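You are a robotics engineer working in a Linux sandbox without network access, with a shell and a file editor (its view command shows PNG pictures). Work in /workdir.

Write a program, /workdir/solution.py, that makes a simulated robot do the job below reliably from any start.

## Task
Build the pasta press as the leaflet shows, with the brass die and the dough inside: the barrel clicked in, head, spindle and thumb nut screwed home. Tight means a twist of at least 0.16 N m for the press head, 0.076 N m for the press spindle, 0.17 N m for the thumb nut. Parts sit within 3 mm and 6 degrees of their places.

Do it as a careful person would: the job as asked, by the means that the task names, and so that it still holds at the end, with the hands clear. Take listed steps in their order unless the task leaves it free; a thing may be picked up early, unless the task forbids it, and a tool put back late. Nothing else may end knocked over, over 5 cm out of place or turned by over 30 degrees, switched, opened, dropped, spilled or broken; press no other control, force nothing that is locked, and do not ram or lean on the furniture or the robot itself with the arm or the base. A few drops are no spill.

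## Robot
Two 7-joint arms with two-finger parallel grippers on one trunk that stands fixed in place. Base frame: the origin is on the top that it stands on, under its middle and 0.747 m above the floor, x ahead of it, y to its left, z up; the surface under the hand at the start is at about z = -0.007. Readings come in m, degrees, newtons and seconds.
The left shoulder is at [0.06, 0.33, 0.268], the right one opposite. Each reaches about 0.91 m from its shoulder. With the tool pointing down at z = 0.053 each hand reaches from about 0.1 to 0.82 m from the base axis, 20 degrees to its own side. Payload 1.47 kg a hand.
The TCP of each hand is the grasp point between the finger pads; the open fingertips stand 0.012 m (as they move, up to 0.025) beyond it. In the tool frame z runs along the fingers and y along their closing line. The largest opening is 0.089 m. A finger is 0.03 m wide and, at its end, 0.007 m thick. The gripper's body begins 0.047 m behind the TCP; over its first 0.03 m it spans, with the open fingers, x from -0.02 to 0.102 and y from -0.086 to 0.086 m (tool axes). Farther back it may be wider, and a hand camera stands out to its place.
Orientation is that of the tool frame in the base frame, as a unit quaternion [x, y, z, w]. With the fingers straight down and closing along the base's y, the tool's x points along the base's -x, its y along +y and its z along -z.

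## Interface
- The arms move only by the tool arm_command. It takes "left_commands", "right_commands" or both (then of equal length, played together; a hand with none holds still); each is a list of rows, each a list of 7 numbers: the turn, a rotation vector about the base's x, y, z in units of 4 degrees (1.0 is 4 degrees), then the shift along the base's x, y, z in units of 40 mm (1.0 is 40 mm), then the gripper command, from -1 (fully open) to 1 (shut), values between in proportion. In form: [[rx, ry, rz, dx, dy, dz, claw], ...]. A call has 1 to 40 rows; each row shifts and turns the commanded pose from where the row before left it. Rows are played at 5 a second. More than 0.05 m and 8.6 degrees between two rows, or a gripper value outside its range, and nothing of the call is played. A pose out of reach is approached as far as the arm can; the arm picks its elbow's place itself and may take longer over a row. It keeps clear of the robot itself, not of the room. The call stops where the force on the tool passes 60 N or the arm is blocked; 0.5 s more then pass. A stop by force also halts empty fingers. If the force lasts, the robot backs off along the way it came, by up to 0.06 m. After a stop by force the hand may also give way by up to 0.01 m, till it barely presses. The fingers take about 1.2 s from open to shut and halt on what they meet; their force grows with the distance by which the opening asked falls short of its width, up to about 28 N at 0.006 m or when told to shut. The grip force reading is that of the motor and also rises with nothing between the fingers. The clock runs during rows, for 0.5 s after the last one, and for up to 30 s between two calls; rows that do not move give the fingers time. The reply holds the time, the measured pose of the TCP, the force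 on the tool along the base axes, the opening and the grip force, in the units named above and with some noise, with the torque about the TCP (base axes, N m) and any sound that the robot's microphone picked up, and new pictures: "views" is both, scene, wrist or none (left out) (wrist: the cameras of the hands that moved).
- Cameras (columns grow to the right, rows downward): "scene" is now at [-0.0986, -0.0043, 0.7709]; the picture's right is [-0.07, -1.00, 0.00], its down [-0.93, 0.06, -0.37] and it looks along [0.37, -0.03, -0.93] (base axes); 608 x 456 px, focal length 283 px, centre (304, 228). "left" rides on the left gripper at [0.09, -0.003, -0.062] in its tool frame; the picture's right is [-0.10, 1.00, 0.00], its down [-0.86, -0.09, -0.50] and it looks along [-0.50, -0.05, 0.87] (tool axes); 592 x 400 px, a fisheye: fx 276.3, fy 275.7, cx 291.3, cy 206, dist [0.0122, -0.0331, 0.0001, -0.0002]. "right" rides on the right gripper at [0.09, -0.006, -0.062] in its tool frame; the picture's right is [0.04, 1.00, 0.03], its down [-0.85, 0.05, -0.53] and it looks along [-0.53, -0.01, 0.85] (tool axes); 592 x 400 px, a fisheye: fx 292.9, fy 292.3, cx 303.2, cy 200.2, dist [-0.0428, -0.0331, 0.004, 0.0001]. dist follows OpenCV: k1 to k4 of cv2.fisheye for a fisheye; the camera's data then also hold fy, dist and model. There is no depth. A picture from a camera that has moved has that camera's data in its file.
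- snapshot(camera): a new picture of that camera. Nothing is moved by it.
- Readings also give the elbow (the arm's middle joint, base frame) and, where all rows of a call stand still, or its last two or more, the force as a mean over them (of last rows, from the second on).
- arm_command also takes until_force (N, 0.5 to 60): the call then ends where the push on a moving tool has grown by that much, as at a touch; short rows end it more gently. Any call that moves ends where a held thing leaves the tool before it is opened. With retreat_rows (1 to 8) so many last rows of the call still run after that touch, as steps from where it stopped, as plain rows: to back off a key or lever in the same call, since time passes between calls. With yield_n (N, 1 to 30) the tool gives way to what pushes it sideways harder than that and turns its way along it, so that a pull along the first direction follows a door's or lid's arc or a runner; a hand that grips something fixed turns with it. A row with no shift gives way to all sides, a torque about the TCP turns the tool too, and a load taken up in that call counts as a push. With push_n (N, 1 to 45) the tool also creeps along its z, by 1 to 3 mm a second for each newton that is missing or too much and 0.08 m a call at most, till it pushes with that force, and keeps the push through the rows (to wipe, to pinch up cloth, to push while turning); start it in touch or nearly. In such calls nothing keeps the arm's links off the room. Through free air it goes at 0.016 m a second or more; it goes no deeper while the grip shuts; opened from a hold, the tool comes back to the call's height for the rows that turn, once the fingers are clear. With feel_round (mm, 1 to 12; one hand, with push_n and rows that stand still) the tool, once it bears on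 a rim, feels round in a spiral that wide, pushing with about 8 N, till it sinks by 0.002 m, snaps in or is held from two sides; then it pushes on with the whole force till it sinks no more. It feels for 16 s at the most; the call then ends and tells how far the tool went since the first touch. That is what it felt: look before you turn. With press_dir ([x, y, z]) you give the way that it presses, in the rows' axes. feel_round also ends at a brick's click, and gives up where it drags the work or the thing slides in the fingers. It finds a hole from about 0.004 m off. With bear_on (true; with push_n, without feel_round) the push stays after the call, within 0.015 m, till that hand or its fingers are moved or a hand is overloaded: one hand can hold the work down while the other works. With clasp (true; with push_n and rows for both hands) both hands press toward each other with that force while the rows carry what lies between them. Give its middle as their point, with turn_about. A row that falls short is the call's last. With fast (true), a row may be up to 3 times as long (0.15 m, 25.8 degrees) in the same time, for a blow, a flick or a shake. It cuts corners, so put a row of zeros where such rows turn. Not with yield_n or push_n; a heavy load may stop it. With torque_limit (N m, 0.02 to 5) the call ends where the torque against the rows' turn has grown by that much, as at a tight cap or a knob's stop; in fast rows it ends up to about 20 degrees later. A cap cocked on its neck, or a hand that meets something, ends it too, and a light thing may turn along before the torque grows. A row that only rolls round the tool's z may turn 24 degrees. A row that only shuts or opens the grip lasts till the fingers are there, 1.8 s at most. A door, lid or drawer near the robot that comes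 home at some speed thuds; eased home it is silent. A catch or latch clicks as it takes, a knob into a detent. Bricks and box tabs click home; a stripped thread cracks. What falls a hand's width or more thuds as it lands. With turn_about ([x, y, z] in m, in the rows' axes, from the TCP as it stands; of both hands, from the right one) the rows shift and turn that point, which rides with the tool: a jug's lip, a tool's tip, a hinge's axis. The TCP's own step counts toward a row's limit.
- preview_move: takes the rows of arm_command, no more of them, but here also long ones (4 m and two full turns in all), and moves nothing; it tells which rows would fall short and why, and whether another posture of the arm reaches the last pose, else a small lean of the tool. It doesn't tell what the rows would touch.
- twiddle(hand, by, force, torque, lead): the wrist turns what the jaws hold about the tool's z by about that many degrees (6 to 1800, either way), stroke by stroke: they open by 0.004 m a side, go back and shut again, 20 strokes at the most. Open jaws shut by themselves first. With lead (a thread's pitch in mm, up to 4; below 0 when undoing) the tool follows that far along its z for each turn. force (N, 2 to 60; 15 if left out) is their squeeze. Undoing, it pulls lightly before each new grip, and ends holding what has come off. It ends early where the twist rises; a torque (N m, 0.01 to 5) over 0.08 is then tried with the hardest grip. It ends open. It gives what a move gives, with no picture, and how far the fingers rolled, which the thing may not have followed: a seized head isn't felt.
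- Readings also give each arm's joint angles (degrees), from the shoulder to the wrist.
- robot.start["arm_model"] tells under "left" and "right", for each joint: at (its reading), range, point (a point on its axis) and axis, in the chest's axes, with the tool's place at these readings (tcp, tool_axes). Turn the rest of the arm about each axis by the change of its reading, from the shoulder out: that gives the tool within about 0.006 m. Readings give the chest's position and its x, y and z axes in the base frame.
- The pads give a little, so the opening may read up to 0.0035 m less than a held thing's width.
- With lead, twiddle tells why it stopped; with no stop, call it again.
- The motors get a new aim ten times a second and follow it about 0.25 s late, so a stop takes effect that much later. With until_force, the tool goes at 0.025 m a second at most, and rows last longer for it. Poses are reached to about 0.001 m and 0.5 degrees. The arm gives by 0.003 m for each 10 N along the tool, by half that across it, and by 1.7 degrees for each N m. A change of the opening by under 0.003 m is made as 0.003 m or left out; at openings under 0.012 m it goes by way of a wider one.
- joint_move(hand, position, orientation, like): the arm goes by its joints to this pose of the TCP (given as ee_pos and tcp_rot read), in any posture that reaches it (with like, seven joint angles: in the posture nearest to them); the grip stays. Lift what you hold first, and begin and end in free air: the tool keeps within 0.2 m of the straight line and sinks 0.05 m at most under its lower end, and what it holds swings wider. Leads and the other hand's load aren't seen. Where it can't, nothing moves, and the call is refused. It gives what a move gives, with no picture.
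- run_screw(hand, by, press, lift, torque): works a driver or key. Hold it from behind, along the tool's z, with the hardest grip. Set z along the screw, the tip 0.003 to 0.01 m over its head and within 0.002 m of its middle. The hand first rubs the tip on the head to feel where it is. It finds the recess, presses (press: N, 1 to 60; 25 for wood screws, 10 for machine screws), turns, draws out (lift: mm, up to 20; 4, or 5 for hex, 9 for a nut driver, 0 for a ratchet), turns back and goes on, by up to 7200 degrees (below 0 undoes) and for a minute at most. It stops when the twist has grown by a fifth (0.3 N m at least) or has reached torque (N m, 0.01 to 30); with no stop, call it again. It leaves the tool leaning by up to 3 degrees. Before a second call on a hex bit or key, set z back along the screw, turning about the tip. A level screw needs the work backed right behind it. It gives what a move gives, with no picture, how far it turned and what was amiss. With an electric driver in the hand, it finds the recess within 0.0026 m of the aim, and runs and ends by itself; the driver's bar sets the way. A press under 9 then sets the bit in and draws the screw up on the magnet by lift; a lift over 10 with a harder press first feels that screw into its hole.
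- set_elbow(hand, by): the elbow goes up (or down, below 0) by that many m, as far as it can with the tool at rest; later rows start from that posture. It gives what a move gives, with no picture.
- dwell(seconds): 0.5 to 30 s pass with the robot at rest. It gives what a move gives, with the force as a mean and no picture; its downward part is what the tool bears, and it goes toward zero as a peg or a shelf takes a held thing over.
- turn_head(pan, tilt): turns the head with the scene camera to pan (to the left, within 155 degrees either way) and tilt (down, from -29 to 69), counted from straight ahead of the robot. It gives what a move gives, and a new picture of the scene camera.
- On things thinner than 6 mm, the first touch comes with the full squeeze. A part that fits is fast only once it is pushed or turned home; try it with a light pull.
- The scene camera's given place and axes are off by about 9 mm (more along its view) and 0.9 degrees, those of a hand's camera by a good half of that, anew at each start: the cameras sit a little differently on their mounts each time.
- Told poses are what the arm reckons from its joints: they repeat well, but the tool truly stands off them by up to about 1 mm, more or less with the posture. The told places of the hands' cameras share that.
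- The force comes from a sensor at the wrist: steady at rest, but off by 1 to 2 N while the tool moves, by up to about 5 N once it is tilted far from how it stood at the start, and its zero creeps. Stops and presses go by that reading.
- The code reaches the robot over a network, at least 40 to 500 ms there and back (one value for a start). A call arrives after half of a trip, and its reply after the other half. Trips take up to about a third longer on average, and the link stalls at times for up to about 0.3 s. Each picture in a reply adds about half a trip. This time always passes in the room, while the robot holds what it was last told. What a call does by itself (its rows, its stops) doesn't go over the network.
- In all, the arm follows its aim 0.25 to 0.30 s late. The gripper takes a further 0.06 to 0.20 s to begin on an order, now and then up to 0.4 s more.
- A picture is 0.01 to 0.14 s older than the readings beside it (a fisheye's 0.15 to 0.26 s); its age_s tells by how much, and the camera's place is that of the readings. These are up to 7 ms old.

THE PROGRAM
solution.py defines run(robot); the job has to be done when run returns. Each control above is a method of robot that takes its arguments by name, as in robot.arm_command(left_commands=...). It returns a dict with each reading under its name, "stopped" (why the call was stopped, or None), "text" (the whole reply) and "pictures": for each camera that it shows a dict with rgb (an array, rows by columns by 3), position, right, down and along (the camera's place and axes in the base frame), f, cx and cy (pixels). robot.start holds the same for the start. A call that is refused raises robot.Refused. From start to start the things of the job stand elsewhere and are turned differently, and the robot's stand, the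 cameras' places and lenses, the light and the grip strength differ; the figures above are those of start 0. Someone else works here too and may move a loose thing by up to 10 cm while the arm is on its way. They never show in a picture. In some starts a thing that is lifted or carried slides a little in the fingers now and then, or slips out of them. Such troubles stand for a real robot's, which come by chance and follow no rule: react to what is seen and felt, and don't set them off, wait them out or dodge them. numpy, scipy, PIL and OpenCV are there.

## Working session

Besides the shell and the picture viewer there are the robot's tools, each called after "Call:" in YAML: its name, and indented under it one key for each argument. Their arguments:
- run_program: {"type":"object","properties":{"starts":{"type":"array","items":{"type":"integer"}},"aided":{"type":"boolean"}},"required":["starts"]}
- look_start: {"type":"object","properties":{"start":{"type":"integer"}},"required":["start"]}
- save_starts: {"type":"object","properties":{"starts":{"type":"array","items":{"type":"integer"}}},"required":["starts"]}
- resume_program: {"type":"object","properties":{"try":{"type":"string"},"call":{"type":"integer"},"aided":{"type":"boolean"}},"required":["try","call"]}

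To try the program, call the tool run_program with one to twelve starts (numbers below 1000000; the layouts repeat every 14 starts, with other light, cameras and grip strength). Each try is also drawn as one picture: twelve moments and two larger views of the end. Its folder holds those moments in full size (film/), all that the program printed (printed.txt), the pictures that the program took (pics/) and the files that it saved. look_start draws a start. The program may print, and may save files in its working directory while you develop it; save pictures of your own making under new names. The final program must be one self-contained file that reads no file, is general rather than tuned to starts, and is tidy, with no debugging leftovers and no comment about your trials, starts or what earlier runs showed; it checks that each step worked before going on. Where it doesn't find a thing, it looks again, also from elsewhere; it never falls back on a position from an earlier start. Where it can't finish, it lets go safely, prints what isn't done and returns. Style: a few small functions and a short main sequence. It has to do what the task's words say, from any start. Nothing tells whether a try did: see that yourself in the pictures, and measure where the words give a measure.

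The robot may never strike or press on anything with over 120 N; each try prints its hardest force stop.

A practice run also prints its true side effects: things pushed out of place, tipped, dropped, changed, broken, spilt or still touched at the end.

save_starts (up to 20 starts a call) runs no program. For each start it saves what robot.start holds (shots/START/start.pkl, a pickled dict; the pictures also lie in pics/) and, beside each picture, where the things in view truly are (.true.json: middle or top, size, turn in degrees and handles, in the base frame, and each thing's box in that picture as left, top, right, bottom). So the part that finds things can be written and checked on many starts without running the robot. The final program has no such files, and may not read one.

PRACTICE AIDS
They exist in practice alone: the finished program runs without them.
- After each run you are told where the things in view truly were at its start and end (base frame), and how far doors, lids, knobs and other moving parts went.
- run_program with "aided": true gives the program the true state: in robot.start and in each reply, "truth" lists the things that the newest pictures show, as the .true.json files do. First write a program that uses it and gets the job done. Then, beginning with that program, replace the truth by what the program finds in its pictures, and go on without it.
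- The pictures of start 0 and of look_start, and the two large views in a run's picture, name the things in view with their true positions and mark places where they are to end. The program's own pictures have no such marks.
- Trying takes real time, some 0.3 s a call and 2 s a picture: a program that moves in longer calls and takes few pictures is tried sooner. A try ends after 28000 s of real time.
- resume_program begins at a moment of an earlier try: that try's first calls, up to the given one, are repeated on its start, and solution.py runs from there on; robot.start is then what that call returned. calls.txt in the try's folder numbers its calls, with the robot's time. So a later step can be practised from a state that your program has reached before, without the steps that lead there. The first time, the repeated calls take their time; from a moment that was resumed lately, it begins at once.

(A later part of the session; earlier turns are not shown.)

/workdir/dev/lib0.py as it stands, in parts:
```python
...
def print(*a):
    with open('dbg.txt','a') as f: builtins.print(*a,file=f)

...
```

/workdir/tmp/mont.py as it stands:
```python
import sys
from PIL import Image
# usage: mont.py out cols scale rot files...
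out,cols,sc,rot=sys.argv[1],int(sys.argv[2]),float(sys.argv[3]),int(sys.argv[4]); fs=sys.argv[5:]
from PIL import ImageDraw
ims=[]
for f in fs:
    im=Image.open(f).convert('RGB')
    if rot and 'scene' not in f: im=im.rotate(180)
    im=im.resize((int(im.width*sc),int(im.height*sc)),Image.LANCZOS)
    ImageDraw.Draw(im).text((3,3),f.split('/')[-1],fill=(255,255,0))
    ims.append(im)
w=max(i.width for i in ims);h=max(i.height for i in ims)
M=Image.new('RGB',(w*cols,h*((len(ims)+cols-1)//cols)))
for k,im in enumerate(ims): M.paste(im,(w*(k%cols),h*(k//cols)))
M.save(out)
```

View /workdir/tmp/a.png

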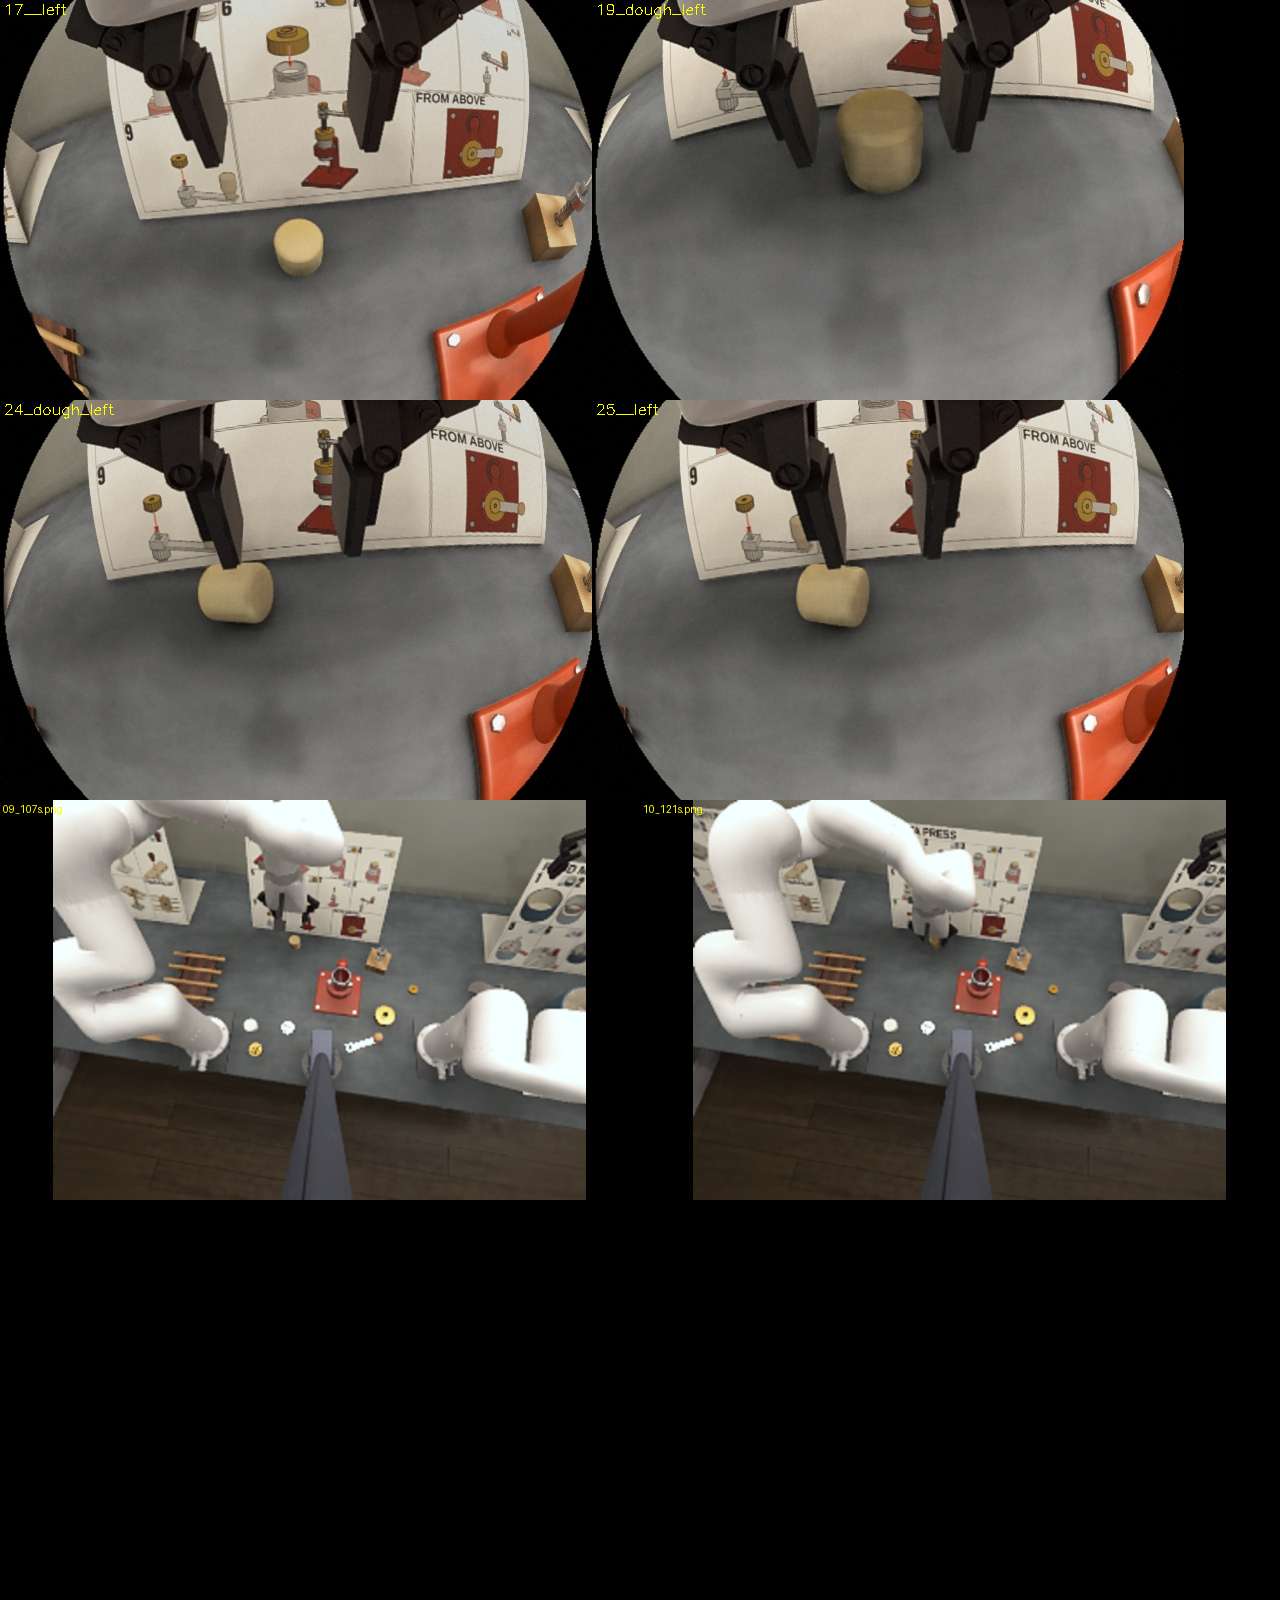

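```bash
cd /workdir && cat dev/lib0.py && ls dev tmp runs
```

```text
import numpy as np, pickle
from scipy.spatial.transform import Rotation as Rot
np.set_printoptions(precision=4, suppress=True, linewidth=200)
import builtins
def print(*a):
    with open('dbg.txt','a') as f: builtins.print(*a,file=f)

def down(yaw, pitch=0):
    return Rot.from_euler('z', yaw, degrees=True) * Rot.from_euler('y', pitch, degrees=True) * Rot.from_quat([0, 1, 0, 0])

class Dev:
    def __init__(s, robot):
        s.robot = robot; s.r = robot.start; s.log = []; s.claw = {}
        for h in ('left', 'right'):
            s.claw[h] = 1 if s.r[h + '_finger_force'] > 5 else 1 - 2 * s.r[h + '_gripper_width'] / 0.0889
        s.n = 0
    def pos(s, h): return np.array(s.r[h + '_ee_pos'])
    def rot(s, h): return Rot.from_quat(s.r[h + '_tcp_rot'])
    def yaw(s, h):
        x = -s.rot(h).as_matrix()[:, 0]
        return np.degrees(np.arctan2(x[1], x[0]))
    def show(s, h, r, tag=''):
        s.r = r; s.n += 1
        r['tag'] = tag; s.log.append(r)
        extra = [l for l in r['text'].split('\n') if not l.startswith(('left_', 'right_', 'chest', 'head pan', 'time', h + ' joints allow'))]
        print(s.n, tag, h, 't', r['time'], 'p', r[h + '_ee_pos'], 'yaw %.1f' % s.yaw(h), 'F', r.get(h + '_mean force', r[h + '_ft_force']), 'T', r[h + '_torque'], 'w', r[h + '_gripper_width'], r[h + '_finger_force'], 'q', ' '.join('%d' % v for v in r[h + '_joint angles']), extra or '')
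        return r
    def cmd(s, h, rows, tag='', **kw):
        return s.show(h, s.robot.arm_command(**{h + '_commands': [[float(v) for v in row] for row in rows]}, **kw), tag)
    def go(s, h, p, R=None, claw=None, step=0.03, still=2, tag='', **kw):
        if claw is not None: s.claw[h] = claw
        c = float(np.clip(s.claw[h], -1, 1))
        d = np.array(p) - s.pos(h)
        w = np.zeros(3) if R is None else np.degrees((R * s.rot(h).inv()).as_rotvec())
        n = int(max(np.linalg.norm(d) / step, np.linalg.norm(w) / 7)) + 1
        rows = [list(w / 4 / n) + list(d / 0.04 / n) + [c]] * n + [[0] * 6 + [c]] * still
        while len(rows) > 40:
            s.cmd(h, rows[:30]); rows = rows[30:]
        return s.cmd(h, rows, tag, **kw)
    def fine(s, h, p, R=None, **kw):
        s.go(h, p, R)
        return s.go(h, p, R, **kw)
    def tr(s, name, cam='scene'):
        t = s.truth(s.snap(cam)).get(name)
        print('   TRUE', name, t and (t['centre'], t['yaw'], t['tilt'], t['foot_top_z']))
        return t
    def rel(s, h, d, **kw): return s.go(h, s.pos(h) + d, **kw)
    def grip(s, h, width, **kw):
        s.claw[h] = float(np.clip(1 - 2 * width / 0.0889, -1, 1))
        return s.cmd(h, [[0] * 6 + [s.claw[h]]] * 3, 'grip', **kw)
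    def jm(s, h, p, R, like=None, tag='jm'):
        kw = {} if like is None else {'like': [float(v) for v in like]}
        try:
            return s.show(h, s.robot.joint_move(hand=h, position=[float(v) for v in p], orientation=[float(v) for v in R.as_quat()], **kw), tag)
        except s.robot.Refused as e:
            print('refused', tag, e)
    def snap(s, cam, tag=''):
        r = s.robot.snapshot(camera=cam)
        r2 = dict(s.r); r2.update(r); r2['tag'] = tag; s.log.append(r2)
        return r2
    def truth(s, r=None):
        return {t['name']: t for t in (r or s.r).get('truth', [])}
    def save(s): pickle.dump(s.log, open('log.pkl', 'wb'))
    def view(s, h, target, yaw, pitch, ahead, tag=''):
        R = down(yaw, pitch)
        return s.go(h, np.array(target) - R.apply([0, 0, ahead]), R, views='wrist', still=3, tag=tag)

def run(robot):
    d = Dev(robot)
    try: main(d)
    finally: d.save()

SH = {'left': np.array([0.06, 0.33, 0.268]), 'right': np.array([0.06, -0.33, 0.268])}
def wrap(a): return (a + 180) % 360 - 180
def tip(w): return 0.055*np.sqrt(1-((w/2-0.009)/0.055)**2)-0.030
def polar(h, p):
    v = np.array(p) - SH[h]
    return np.degrees(np.arctan2(v[1], v[0])), np.hypot(v[0], v[1])
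def cart(h, az, r, z): return np.array([SH[h][0] + r * np.cos(np.radians(az)), SH[h][1] + r * np.sin(np.radians(az)), z])
def planar(h, p, yaw, flip=0):
    az, r = polar(h, p)
    x, z = r + (0.076 if flip else -0.076), p[2] + 0.247 - 0.268
    a, b, c = 0.2977, 0.3512, np.hypot(x, z)
    up = np.arctan2(x, z) - np.arccos(np.clip((a * a + c * c - b * b) / (2 * a * c), -1, 1))
    j2 = np.degrees(up) - 10.16
    j4 = np.degrees(np.arccos(np.clip((a * a + b * b - c * c) / (2 * a * b), -1, 1))) - 10.16 - 12.75
    sg = 1 if h == 'right' else -1
    return np.array([sg * az, j2, 0, 180 - j4, flip, (j4 - j2) * (-1 if flip else 1), sg * wrap(az - yaw - (0 if flip else 180))])
def fk(robot, h, q):
    m = robot.start['arm_model'][h]; p = np.array(m['tcp']); R = Rot.from_matrix(np.array(m['tool_axes']).T)
    for i in range(6, -1, -1):
        T = Rot.from_rotvec(np.array(m['axis'][i]) * (q[i] - m['at'][i]), degrees=True)
        p = T.apply(p - m['point'][i]) + m['point'][i]; R = T * R
    return p + robot.start['chest position'], R
def gojoints(d, h, q, n):
    q0 = np.array(d.r[h + '_joint angles'])
    for t in np.linspace(0, 1, n + 1)[1:]:
        qq = q0 + t * (q - q0); print('   want', qq.round())
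        d.jm(h, *fk(d.robot, h, qq), like=qq)
def path_rows(h, pts, claw=-0.2):
    # pts: (pos, yaw(unwrapped), pitch)
    rows = []
    for (p0, y0, t0), (p1, y1, t1) in zip(pts, pts[1:]):
        a0, r0 = polar(h, p0); a1, r1 = polar(h, p1)
        n = int(max(abs(a1 - a0) / 20, abs(y1 - y0) / 60)) + 1
        P = [(cart(h, a0 + t * (a1 - a0), r0 + t * (r1 - r0), p0[2] + t * (p1[2] - p0[2])), down(y0 + t * (y1 - y0), t0 + t * (t1 - t0))) for t in np.linspace(0, 1, n + 1)]
        rows += [[float(v) for v in (*((B[1] * A[1].inv()).as_rotvec(degrees=True) / 4), *((B[0] - A[0]) / 0.04), claw)] for A, B in zip(P, P[1:])]
    return rows
dev:
ba.py
e1.py
e2.py
e3.py
e4.py
geo.py
lib0.py
m1.py
m2.py

runs:
002_start8
003_start8
004_start8
006_start8
007_start8
008_start2
009_start8

tmp:
a.png
b.png
c.png
cal8.pkl
logm.py
m0.png
m12.png
m4.png
m8.png
mont.py
```

```bash
cd /workdir && cat dev/geo.py && cat dev/ba.py && cat dev/e4.py && cat tmp/logm.py
```

```text
import numpy as np, cv2, pickle
from scipy.spatial.transform import Rotation as Rot
from scipy.optimize import least_squares
np.set_printoptions(precision=4, suppress=True, linewidth=200)
class Cam:
    def __init__(s,p,fix=np.zeros(6)):
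        s.p=p; R=Rot.from_matrix(np.array([p['right'],p['down'],p['along']]).T).as_matrix()
        s.R=R@Rot.from_rotvec(fix[3:6]).as_matrix(); s.t=p['position']+R@fix[:3]; s.rgb=p['rgb']
        s.fs=1+(fix[6] if len(fix)>6 else 0)
    def proj(s,X):
        c=(np.asarray(X)-s.t)@s.R; p=s.p
        if 'dist' not in p: return np.stack([p['f']*c[...,0]/c[...,2]+p['cx'],p['f']*c[...,1]/c[...,2]+p['cy']],-1)-0.5
        r=np.hypot(c[...,0],c[...,1])+1e-12; th=np.arctan2(r,c[...,2]); k=p['dist']
        d=s.fs*th*(1+k[0]*th**2+k[1]*th**4+k[2]*th**6+k[3]*th**8)/r
        return np.stack([p['f']*d*c[...,0]+p['cx'],p['fy']*d*c[...,1]+p['cy']],-1)-0.5
    def ray(s,uv):
        p=s.p;K=np.array([[p['f'],0,p['cx']-.5],[0,p['fy'],p['cy']-.5],[0,0,1]])
        n=cv2.fisheye.undistortPoints(np.array(uv,float).reshape(-1,1,2),K,np.array(p['dist'])).reshape(-1,2)
        d=np.c_[n,np.ones(len(n))]@s.R.T; return d/np.linalg.norm(d,axis=1)[:,None]
    def at(s,uv,z):
        d=s.ray(uv); return s.t+d*((z-s.t[2])/d[:,2])[:,None]
    def plane(s,c,ex,ey,half,res):
        g=np.arange(-half,half+res/2,res); U,V=np.meshgrid(g,-g)
        uv=s.proj(np.array(c)+U[...,None]*np.array(ex)+V[...,None]*np.array(ey)).astype(np.float32)
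        return cv2.remap(s.rgb,uv[...,0],uv[...,1],cv2.INTER_CUBIC)
def grid(im,half,res,step):
    im=im[...,::-1].copy(); n=im.shape[0]; o=im.copy()
    for v in np.arange(-np.floor(half/step)*step,half+1e-9,step):
        k=int(round((v+half)/res)); cv2.line(o,(k,0),(k,n),(255,255,0),1); cv2.line(o,(0,k),(n,k),(255,255,0),1)
    im=cv2.addWeighted(im,.7,o,.3,0)
    for v in np.arange(-np.floor(half/step)*step,half+1e-9,step):
        k=int(round((v+half)/res))
        cv2.putText(im,'%d'%round(v*1000),(k-8,12),0,.4,(0,255,255),1); cv2.putText(im,'%d'%round(-v*1000),(2,k+4),0,.4,(0,255,255),1)
    return im
def tile(ims,cols,out='/workdir/tmp/a.png'):
    w=max(i.shape[1] for i in ims);h=max(i.shape[0] for i in ims)
    M=np.zeros((h*((len(ims)+cols-1)//cols),w*cols,3),np.uint8)
    for k,im in enumerate(ims): M[h*(k//cols):h*(k//cols)+im.shape[0],w*(k%cols):w*(k%cols)+im.shape[1]]=im if im.ndim==3 else im[...,None]
    cv2.imwrite(out,M)
from geo import *
L=pickle.load(open('/workdir/runs/004_start8/log.pkl','rb'))
B=Cam(L[11]['pictures']['right']).at([(591-(838-592),399-(1401-1200)),(591-(947-592),399-(1404-1200)),(591-(838-592),399-(1502-1200)),(591-(945-592),399-(1503-1200))],0.008)
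print(B)
def blob(cam,X):
    res=.0005;h=.016
    im=cam.plane(X,[1,0,0],[0,1,0],h,res).astype(float)
    sat=1-im.min(2)/(im.max(2)+1)
    m=(sat<.25).astype(np.uint8)
    n,lab,st,ce=cv2.connectedComponentsWithStats(m)
    for i in range(1,n):
        if 200<st[i,4]<900 and st[i,0]>0 and st[i,1]>0 and st[i,0]+st[i,2]<len(m) and st[i,1]+st[i,3]<len(m):
            return cam.proj(X+[ce[i,0]*res-h,h-ce[i,1]*res,0]),st[i,4]
out={}
for h in ('right','left'):
    fix=np.zeros(6);P=B.copy()
    for it in range(2):
        obs=[]
        for i,r in enumerate(L):
            if h in r.get('pictures',{}):
                cam=Cam(r['pictures'][h],fix)
                for j in range(4):
                    d=P[j]-cam.t
                    if -d[2]/np.linalg.norm(d)<.7: continue
                    o=blob(cam,P[j])
                    if o: obs.append((i,j,o[0],o[1]))
        def f(x): return np.concatenate([Cam(L[i]['pictures'][h],x[:6]).proj(x[6:].reshape(4,3)[j])-uv for i,j,uv,_ in obs])
        r=least_squares(f,np.r_[fix,P.ravel()],loss='cauchy',f_scale=.5,x_scale=.001)
        fix=r.x[:6];P=r.x[6:].reshape(4,3)
    print(h,len(obs),fix,np.median(abs(r.fun)),np.percentile(abs(r.fun),90),np.median([o[3] for o in obs]));print(P)
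    print(np.linalg.norm(P[:,None]-P,axis=2)[0]); out[h]=fix,P
pickle.dump(out,open('/workdir/tmp/cal8.pkl','wb'))
S=1.044; Z=-0.0055
def main(d):
    h = 'left'
    d.rel(h, (0, 0, 0.1))
    p0 = cart(h, -60, 0.26, 0.3)
    gojoints(d, h, planar(h, p0, 120), 1)
    q = planar(h, p0, -60, 165)
    q1 = q.copy(); q1[4:6] = 0; gojoints(d, h, q1, 1)
    q1[4] = 165; gojoints(d, h, q1, 1)
    gojoints(d, h, q, 1)
    d.go(h, p0, down(-60))
    for r in (0.095, 0.12, 0.135, 0.15):
        for tilt in (0, -15, -25):
            out = ''
            for dy in (-180, -160, -140, -120, -90, 90, 120, 140, 160, 180):
                R = down(-60 + dy, tilt); p = cart(h, -60, r, 0.003) - R.apply([0, 0, 0.024])
                t = d.robot.preview_move(**{h + '_commands': path_rows(h, [(p0, -60, 0), (p0, -60 + dy, 0), (p - R.apply([0, 0, 0.07]), -60 + dy, tilt), (p, -60 + dy, tilt)], -0.1)})['text']
                out += ' OK ' if t.startswith('every') else ' ap ' if 'another' in t else ' -- '
            print(r, tilt, out)
    d.go(h, (0.378, 0.098, 0.15), down(-7), still=0)
    for i in range(3): d.show(h, d.robot.dwell(seconds=0.5))
    for v in (0.0002, 0.0002, 0.0002, -0.0002, -0.0002, -0.0002):
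        d.rel(h, (v, 0, 0), still=0)
    d.grip(h, 0.055)
    t = d.tr('pasta dough', h)
    d.fine(h, t['centre'][:2] + [Z + 0.018 + 0.024], down(-7), views='wrist', tag='dough')
    for w in (0.04, 0.037, 0.034, 0.031):
        d.grip(h, w)
        if d.r[h + '_finger_force'] > 4: break
    d.rel(h, (0, 0, 0.05), views='wrist', tag='dough')
    print(d.tr('pasta dough', h))
import sys,pickle,numpy as np,cv2
# logm.py run out cols scale tagregex [crop x0,y0,x1,y1]
import re
run,out,cols,sc,rx=sys.argv[1],sys.argv[2],int(sys.argv[3]),float(sys.argv[4]),sys.argv[5]
L=pickle.load(open(f'/workdir/runs/{run}/log.pkl','rb'))
ims=[]
for i,r in enumerate(L):
    for c,p in r.get('pictures',{}).items():
        nm=f"{i}_{r.get('tag','')}_{c}"
        if re.search(rx,nm):
            im=p['rgb'][...,::-1]
            if c!='scene': im=im[::-1,::-1]
            if len(sys.argv)>6:
                x0,y0,x1,y1=map(int,sys.argv[6].split(','));im=im[y0:y1,x0:x1]
            im=cv2.resize(np.ascontiguousarray(im),None,fx=sc,fy=sc,interpolation=cv2.INTER_CUBIC if sc>1 else cv2.INTER_AREA)
            cv2.putText(im,nm,(3,14),0,0.5,(0,255,255),1); ims.append(im)
w=max(i.shape[1] for i in ims);h=max(i.shape[0] for i in ims)
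M=np.zeros((h*((len(ims)+cols-1)//cols),w*cols,3),np.uint8)
for k,im in enumerate(ims): M[h*(k//cols):h*(k//cols)+im.shape[0],w*(k%cols):w*(k%cols)+im.shape[1]]=im
cv2.imwrite(out,M); print(M.shape)
```

```bash
cd /workdir && python3 tmp/mont.py tmp/a.png 3 1 0 shots/0/pics/*scene.png shots/1/pics/*scene.png shots/6/pics/*scene.png shots/8/pics/*scene.png shots/2/pics/*scene.png shots/10/pics/*scene.png; ls shots/0 shots/0/pics; cat runs/009_start8/dbg.txt | tail -15 | cut -c1-400
```

```text
shots/0:
pics
start.pkl

shots/0/pics:
000_left.json
000_left.png
000_left.true.json
000_right.json
000_right.png
000_right.true.json
000_scene.json
000_scene.png
000_scene.true.json
13  left t 113.9 p [0.3785, 0.0981, 0.1497] yaw -6.9 F [-0.4, -0.1, -0.1] T [0.0, -0.06, -0.01] w 0.07 0.1 q 165 -36 -108 109 141 -63 65 ['hardest press of base, trunk or arm so far: 33 N']
14  left t 114.8 p [0.3785, 0.0981, 0.1497] yaw -6.9 F [-0.3, -0.1, -0.1] T [0.0, -0.05, -0.01] w 0.07 0.0 q 165 -36 -108 109 141 -63 65 ['hardest press of base, trunk or arm so far: 33 N']
15  left t 115.8 p [0.3786, 0.0981, 0.1497] yaw -6.9 F [-0.4, -0.1, 0.0] T [0.01, -0.06, -0.01] w 0.07 0.1 q 165 -36 -108 109 141 -63 65 ['hardest press of base, trunk or arm so far: 33 N']
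16  left t 116.7 p [0.3785, 0.0981, 0.1497] yaw -6.9 F [-0.3, 0.0, 0.0] T [-0.01, -0.05, -0.01] w 0.07 0.1 q 165 -36 -108 109 141 -63 65 ['hardest press of base, trunk or arm so far: 33 N']
17 grip left t 118.5 p [0.3777, 0.0978, 0.1498] yaw -6.9 F [-0.34, -0.3, 0.2] T [0.05, -0.06, -0.01] w 0.0549 0.0 q 165 -36 -108 109 141 -63 65 ['hardest press of base, trunk or arm so far: 33 N']
   TRUE pasta dough ([0.378, 0.098, 0.012], -89.0, 0, [-0.006, 0.03])
18  left t 120.8 p [0.3783, 0.0982, 0.0369] yaw -7.0 F [-0.07, -0.12, -0.16] T [-0.02, -0.03, 0.0] w 0.0549 0.1 q 171 -46 -117 115 126 -53 77 ['hardest press of base, trunk or arm so far: 33 N']
19 dough left t 122.1 p [0.3783, 0.0982, 0.0371] yaw -7.0 F [-0.21, 0.06, 0.43] T [-0.03, -0.03, 0.0] w 0.0549 0.0 q 171 -46 -117 115 126 -53 77 ['hardest press of base, trunk or arm so far: 33 N']
20 grip left t 124.0 p [0.3783, 0.0982, 0.0371] yaw -7.0 F [-0.21, 0.04, 0.42] T [-0.01, -0.04, 0.0] w 0.04 0.1 q 171 -46 -117 115 126 -53 77 ['hardest press of base, trunk or arm so far: 33 N']
21 grip left t 125.4 p [0.3783, 0.0982, 0.0371] yaw -7.0 F [-0.21, 0.02, 0.4] T [0.0, -0.04, 0.0] w 0.0367 0.0 q 171 -46 -117 115 126 -53 77 ['hardest press of base, trunk or arm so far: 33 N']
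22 grip left t 126.8 p [0.3783, 0.0982, 0.0371] yaw -7.0 F [-0.26, 0.03, 0.52] T [-0.02, -0.05, 0.0] w 0.0344 1.1 q 171 -46 -117 115 126 -53 77 ['hardest press of base, trunk or arm so far: 33 N']
23 grip left t 128.6 p [0.3783, 0.0983, 0.0369] yaw -7.0 F [-0.4, 0.0, 1.34] T [0.05, -0.03, 0.0] w 0.0392 0.8 q 171 -46 -117 115 126 -53 77 ['hardest press of base, trunk or arm so far: 33 N', 'stopped in row 3 (left hand): the held thing left the tool; the commanded pose is now the measured one']
24 dough left t 130.1 p [0.378, 0.0982, 0.0873] yaw -6.9 F [-0.75, 0.04, 0.54] T [0.02, -0.01, 0.0] w 0.0375 1.3 q 167 -43 -110 114 131 -59 73 ['hardest press of base, trunk or arm so far: 33 N', 'stopped in row 4 (left hand): the held thing left the tool; the commanded pose is now the measured one']
   TRUE pasta dough ([0.392, 0.127, 0.012], -17.0, 93, [-0.013, 0.037])
{'name': 'pasta dough', 'centre': [0.392, 0.127, 0.012], 'size': [0.036, 0.036, 0.036], 'yaw': -17.0, 'tilt': 93, 'foot_top_z': [-0.013, 0.037]}
```

View /workdir/tmp/a.png

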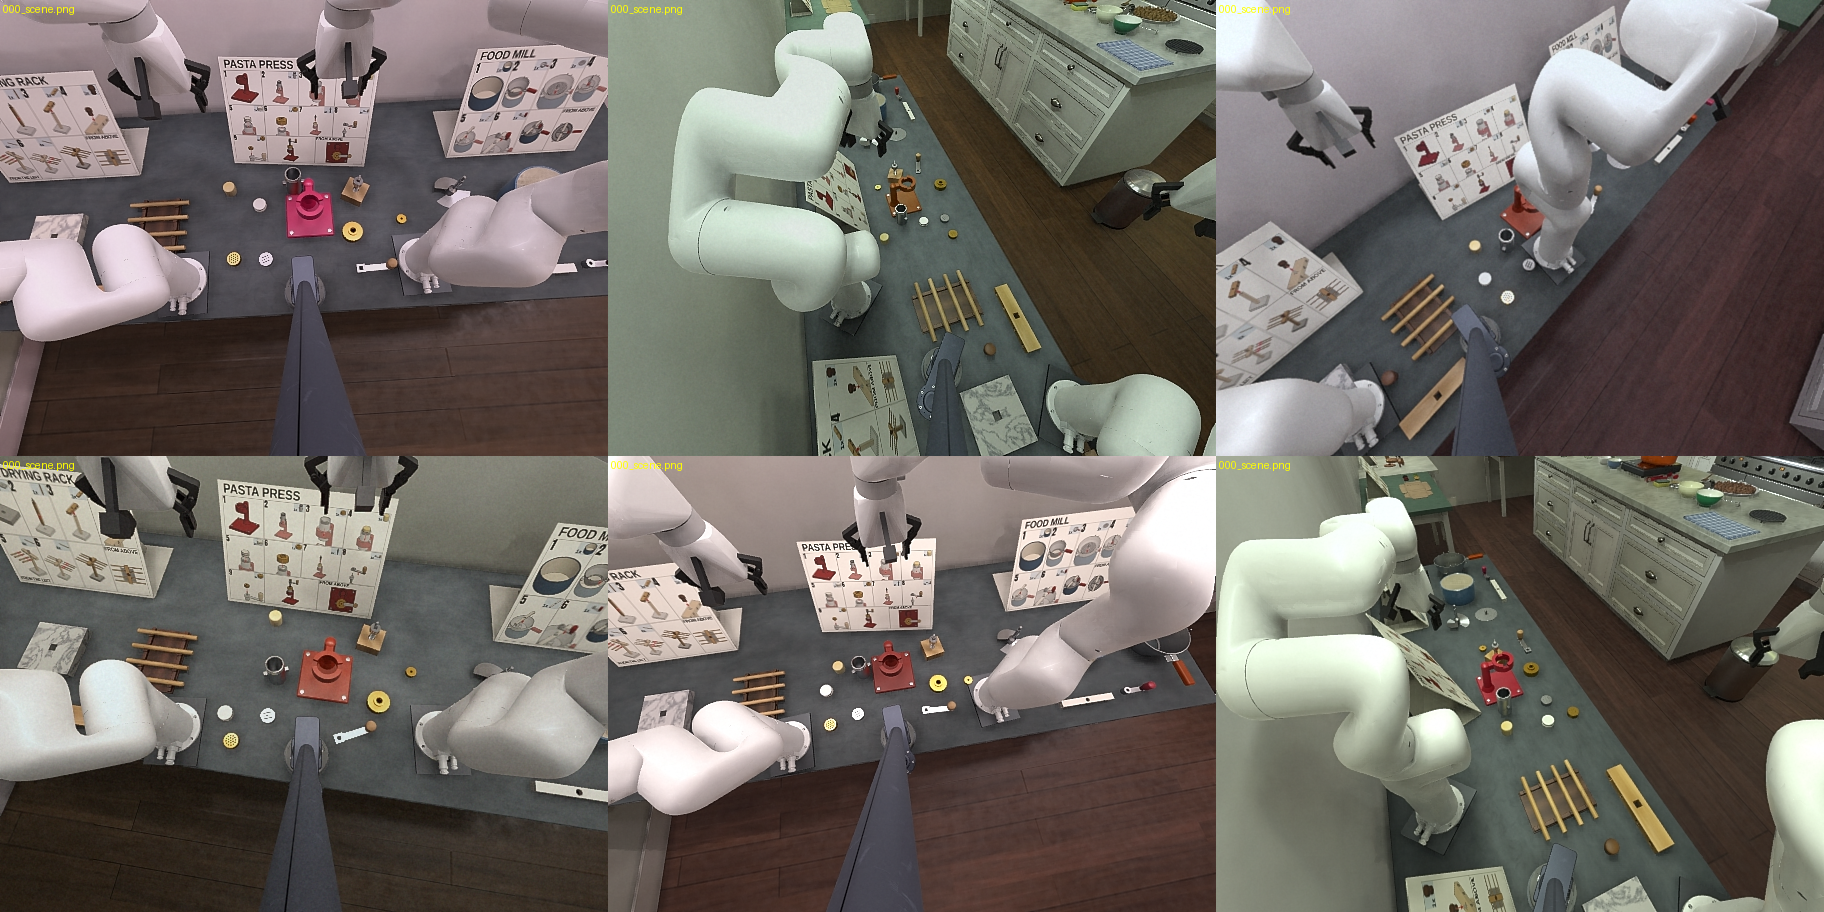

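```bash
cd /workdir && cat dev/e2.py | head -40; tail -8 runs/007_start8/dbg.txt | cut -c1-300; python3 - <<'E'
import json,glob
for s in range(14):
    T={}
    for f in glob.glob(f'shots/{s}/pics/*.true.json'):
        j=json.load(open(f))
        for t in (j if isinstance(j,list) else j.get('things',j)):
            T[t['name']]=t
    if s==8: print(T.keys()); print(T[list(T)[0]])
    print(s,' | '.join(f"{n.replace('press ','')[:7]} {t['centre'][0]:.3f},{t['centre'][1]:.3f}"+(f" y{t['yaw']:.0f}" if any(k in n for k in('barrel','crank','spindle')) else '') for n,t in sorted(T.items()) if any(k in n for k in ('press','die','dough','thumb')) and 'leaflet' not in n))
E
```

```text
S=1.044; Z=-0.0055
def tip(w): return 0.055*np.sqrt(1-((w/2-0.009)/0.055)**2)-0.030
def main(d):
    h = 'left'
    d.go(h, (0.27, 0.13, 0.2), down(0))
    d.go('right', (0.27, -0.13, 0.3), down(0))
    d.go('right', (0.27, -0.13, 0.35), down(80, -60), views='wrist', tag='hand')
    d.go(h, (0.27, 0.13, 0.2), down(90))
    d.snap('right', 'hand')
    d.grip(h, 0.045)
    d.snap('right', 'hand')
    d.go('right', (0.27, -0.13, 0.35), down(0))
    d.go('right', (0.35, -0.5, 0.35))
    d.go(h, (0.2065, 0.084, 0.2), down(16), claw=-0.6)
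    d.fine(h, (0.2065, 0.084, Z+0.06*S+tip(0.045)), down(16), views='wrist', tag='pre')
    d.grip(h, 0, views='wrist')
    assert d.r[h + '_gripper_width'] > 0.03
    d.rel(h, (0, 0, 0.16), views='wrist', tag='held')
    R = down(-6.5)
    d.fine(h, (0.1913, -0.0406, d.pos(h)[2]-0.02), R, views='wrist', tag='over')
    d.rel(h, (0, 0, -0.07), step=0.003, until_force=4, views='wrist', tag='touch')
    d.tr('press barrel', h)
    for f in (10, 20, 30, 42):
        d.cmd(h, [[0]*6+[1]]*10, push_n=f, tag='push')
        d.tr('press barrel', h)
    d.grip(h, 0.07)
    d.rel(h, (0, 0, 0.08), views='wrist', tag='done')
    d.tr('press barrel', h)
   TRUE press barrel ([0.191, -0.042, 0.126], -97.0, 0, [0.081, 0.17])
18 push left t 52.5 p [0.1936, -0.041, 0.1513] yaw -6.8 F [-1.2, 10.6, 20.28] T [0.59, 0.08, -0.03] w 0.0451 27.7 q 81 -8 -10 139 -2 48 -114 ['heard: snap', 'hardest press of base, trunk or arm so far: 33 N']
   TRUE press barrel ([0.191, -0.042, 0.125], -97.0, 0, [0.08, 0.169])
19 push left t 55.7 p [0.1936, -0.041, 0.1512] yaw -6.8 F [-3.31, 20.66, 37.74] T [0.71, 0.15, -0.03] w 0.0451 28.1 q 80 -8 -10 139 -2 48 -114 ['hardest press of base, trunk or arm so far: 33 N']
   TRUE press barrel ([0.191, -0.042, 0.125], -97.0, 0, [0.08, 0.169])
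20 grip left t 58.5 p [0.1936, -0.0409, 0.1513] yaw -6.8 F [-0.28, 0.04, -0.51] T [0.0, -0.04, -0.01] w 0.07 0.0 q 80 -8 -10 139 -2 48 -114 ['hardest press of base, trunk or arm so far: 33 N']
21 done left t 60.2 p [0.1914, -0.0408, 0.2113] yaw -7.1 F [-0.26, 0.37, 0.32] T [-0.03, -0.05, -0.01] w 0.07 0.0 q 80 -13 -9 134 -2 59 -114 ['hardest press of base, trunk or arm so far: 33 N']
   TRUE press barrel ([0.191, -0.042, 0.125], -97.0, 0, [0.08, 0.169])
0 brass d 0.109,0.192 | pasta d 0.329,0.203 | barrel 0.322,0.007 y-89 | crank 0.053,-0.200 y-90 | head 0.159,-0.150 | piston 0.270,0.114 | spindle 0.285,-0.176 y-122 | steel d 0.100,0.102 | thumb n 0.188,-0.299
1 brass d 0.426,0.126 | pasta d 0.296,0.342 | barrel 0.404,0.327 y70 | crank 0.710,0.399 y25 | head 0.638,0.262 | piston 0.431,0.247 | spindle 0.600,0.458 y17 | steel d 0.480,0.180 | thumb n 0.511,0.496
2 brass d 0.084,0.201 | pasta d 0.272,0.149 | barrel 0.240,0.072 y-75 | crank 0.057,-0.145 y-97 | head 0.140,-0.166 | piston 0.200,0.201 | spindle 0.271,-0.179 y-83 | steel d 0.098,0.111 | thumb n 0.130,-0.268
3 brass d 0.112,0.221 | pasta d 0.348,0.178 | barrel 0.213,0.089 y-38 | crank 0.049,-0.202 y-73 | head 0.144,-0.170 | piston 0.188,0.217 | spindle 0.253,-0.141 y-105 | thumb n 0.225,-0.271
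4 brass d 0.231,0.067 | pasta d 0.312,0.098 | barrel 0.118,0.014 y-71 | crank 0.075,-0.216 y-62 | head 0.170,-0.175 | piston 0.187,0.231 | spindle 0.263,-0.205 y-119 | thumb n 0.078,-0.135
5 brass d 0.465,0.124 | pasta d 0.229,0.347 | barrel 0.369,0.428 y64 | crank 0.624,0.312 y82 | head 0.593,0.473 | piston 0.334,0.263 | spindle 0.556,0.563 y40 | steel d 0.486,0.223 | thumb n 0.640,0.589
6 brass d 0.037,-0.125 | pasta d 0.227,-0.145 | barrel 0.169,-0.229 y-57 | crank 0.105,-0.570 y-64 | head 0.164,-0.456 | piston 0.124,-0.107 | spindle 0.258,-0.459 y-103 | thumb n 0.283,-0.559
7 brass d 0.064,0.191 | pasta d 0.304,0.184 | barrel 0.224,0.068 y-79 | crank 0.012,-0.116 y-76 | head 0.152,-0.168 | piston 0.182,0.203 | spindle 0.291,-0.196 y-84 | thumb n 0.212,-0.234
dict_keys(['brass die', 'pasta dough', 'press piston', 'press crank', 'press barrel', 'press head', 'press spindle', 'thumb nut', 'pasta press leaflet', 'spindle block', 'dowel', 'dowel rest'])
{'name': 'brass die', 'centre': [0.032, 0.186, 0.003], 'size': [0.038, 0.038, 0.017], 'yaw': -112.0, 'tilt': 0, 'foot_top_z': [-0.006, 0.011], 'box': [213, -68, 246, -45]}
8 brass d 0.032,0.186 | pasta d 0.378,0.098 | barrel 0.206,0.084 y-74 | crank 0.060,-0.117 y-70 | head 0.141,-0.179 | piston 0.100,0.208 | spindle 0.318,-0.166 y-109 | thumb n 0.229,-0.271
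9 brass d 0.060,0.193 | pasta d 0.227,0.108 | barrel 0.101,0.028 y-78 | crank 0.117,-0.186 y-92 | head 0.092,-0.071 | piston 0.167,0.130 | spindle 0.256,-0.161 y-64 | thumb n 0.171,-0.273
10 brass d 0.494,0.088 | pasta d 0.348,0.266 | barrel 0.425,0.308 y55 | crank 0.757,0.372 y44 | head 0.626,0.290 | piston 0.427,0.154 | spindle 0.629,0.437 y73 | thumb n 0.666,0.517
11 brass d 0.023,0.209 | pasta d 0.206,0.100 | barrel 0.322,0.034 y-24 | crank 0.071,-0.135 y-88 | head 0.135,-0.008 | piston 0.256,0.238 | spindle 0.185,-0.147 y-62 | thumb n 0.326,-0.180
12 brass d 0.397,0.121 | pasta d 0.317,0.375 | barrel 0.510,0.279 y68 | crank 0.636,0.440 y22 | head 0.554,0.487 | piston 0.348,0.309 | spindle 0.515,0.562 y48 | steel d 0.438,0.218 | thumb n 0.467,0.520
13 brass d 0.177,-0.073 | pasta d 0.258,-0.152 | barrel 0.227,-0.243 y-55 | crank 0.054,-0.484 y-89 | head 0.187,-0.507 | piston 0.091,-0.159 | spindle 0.285,-0.456 y-107 | thumb n 0.156,-0.607
```

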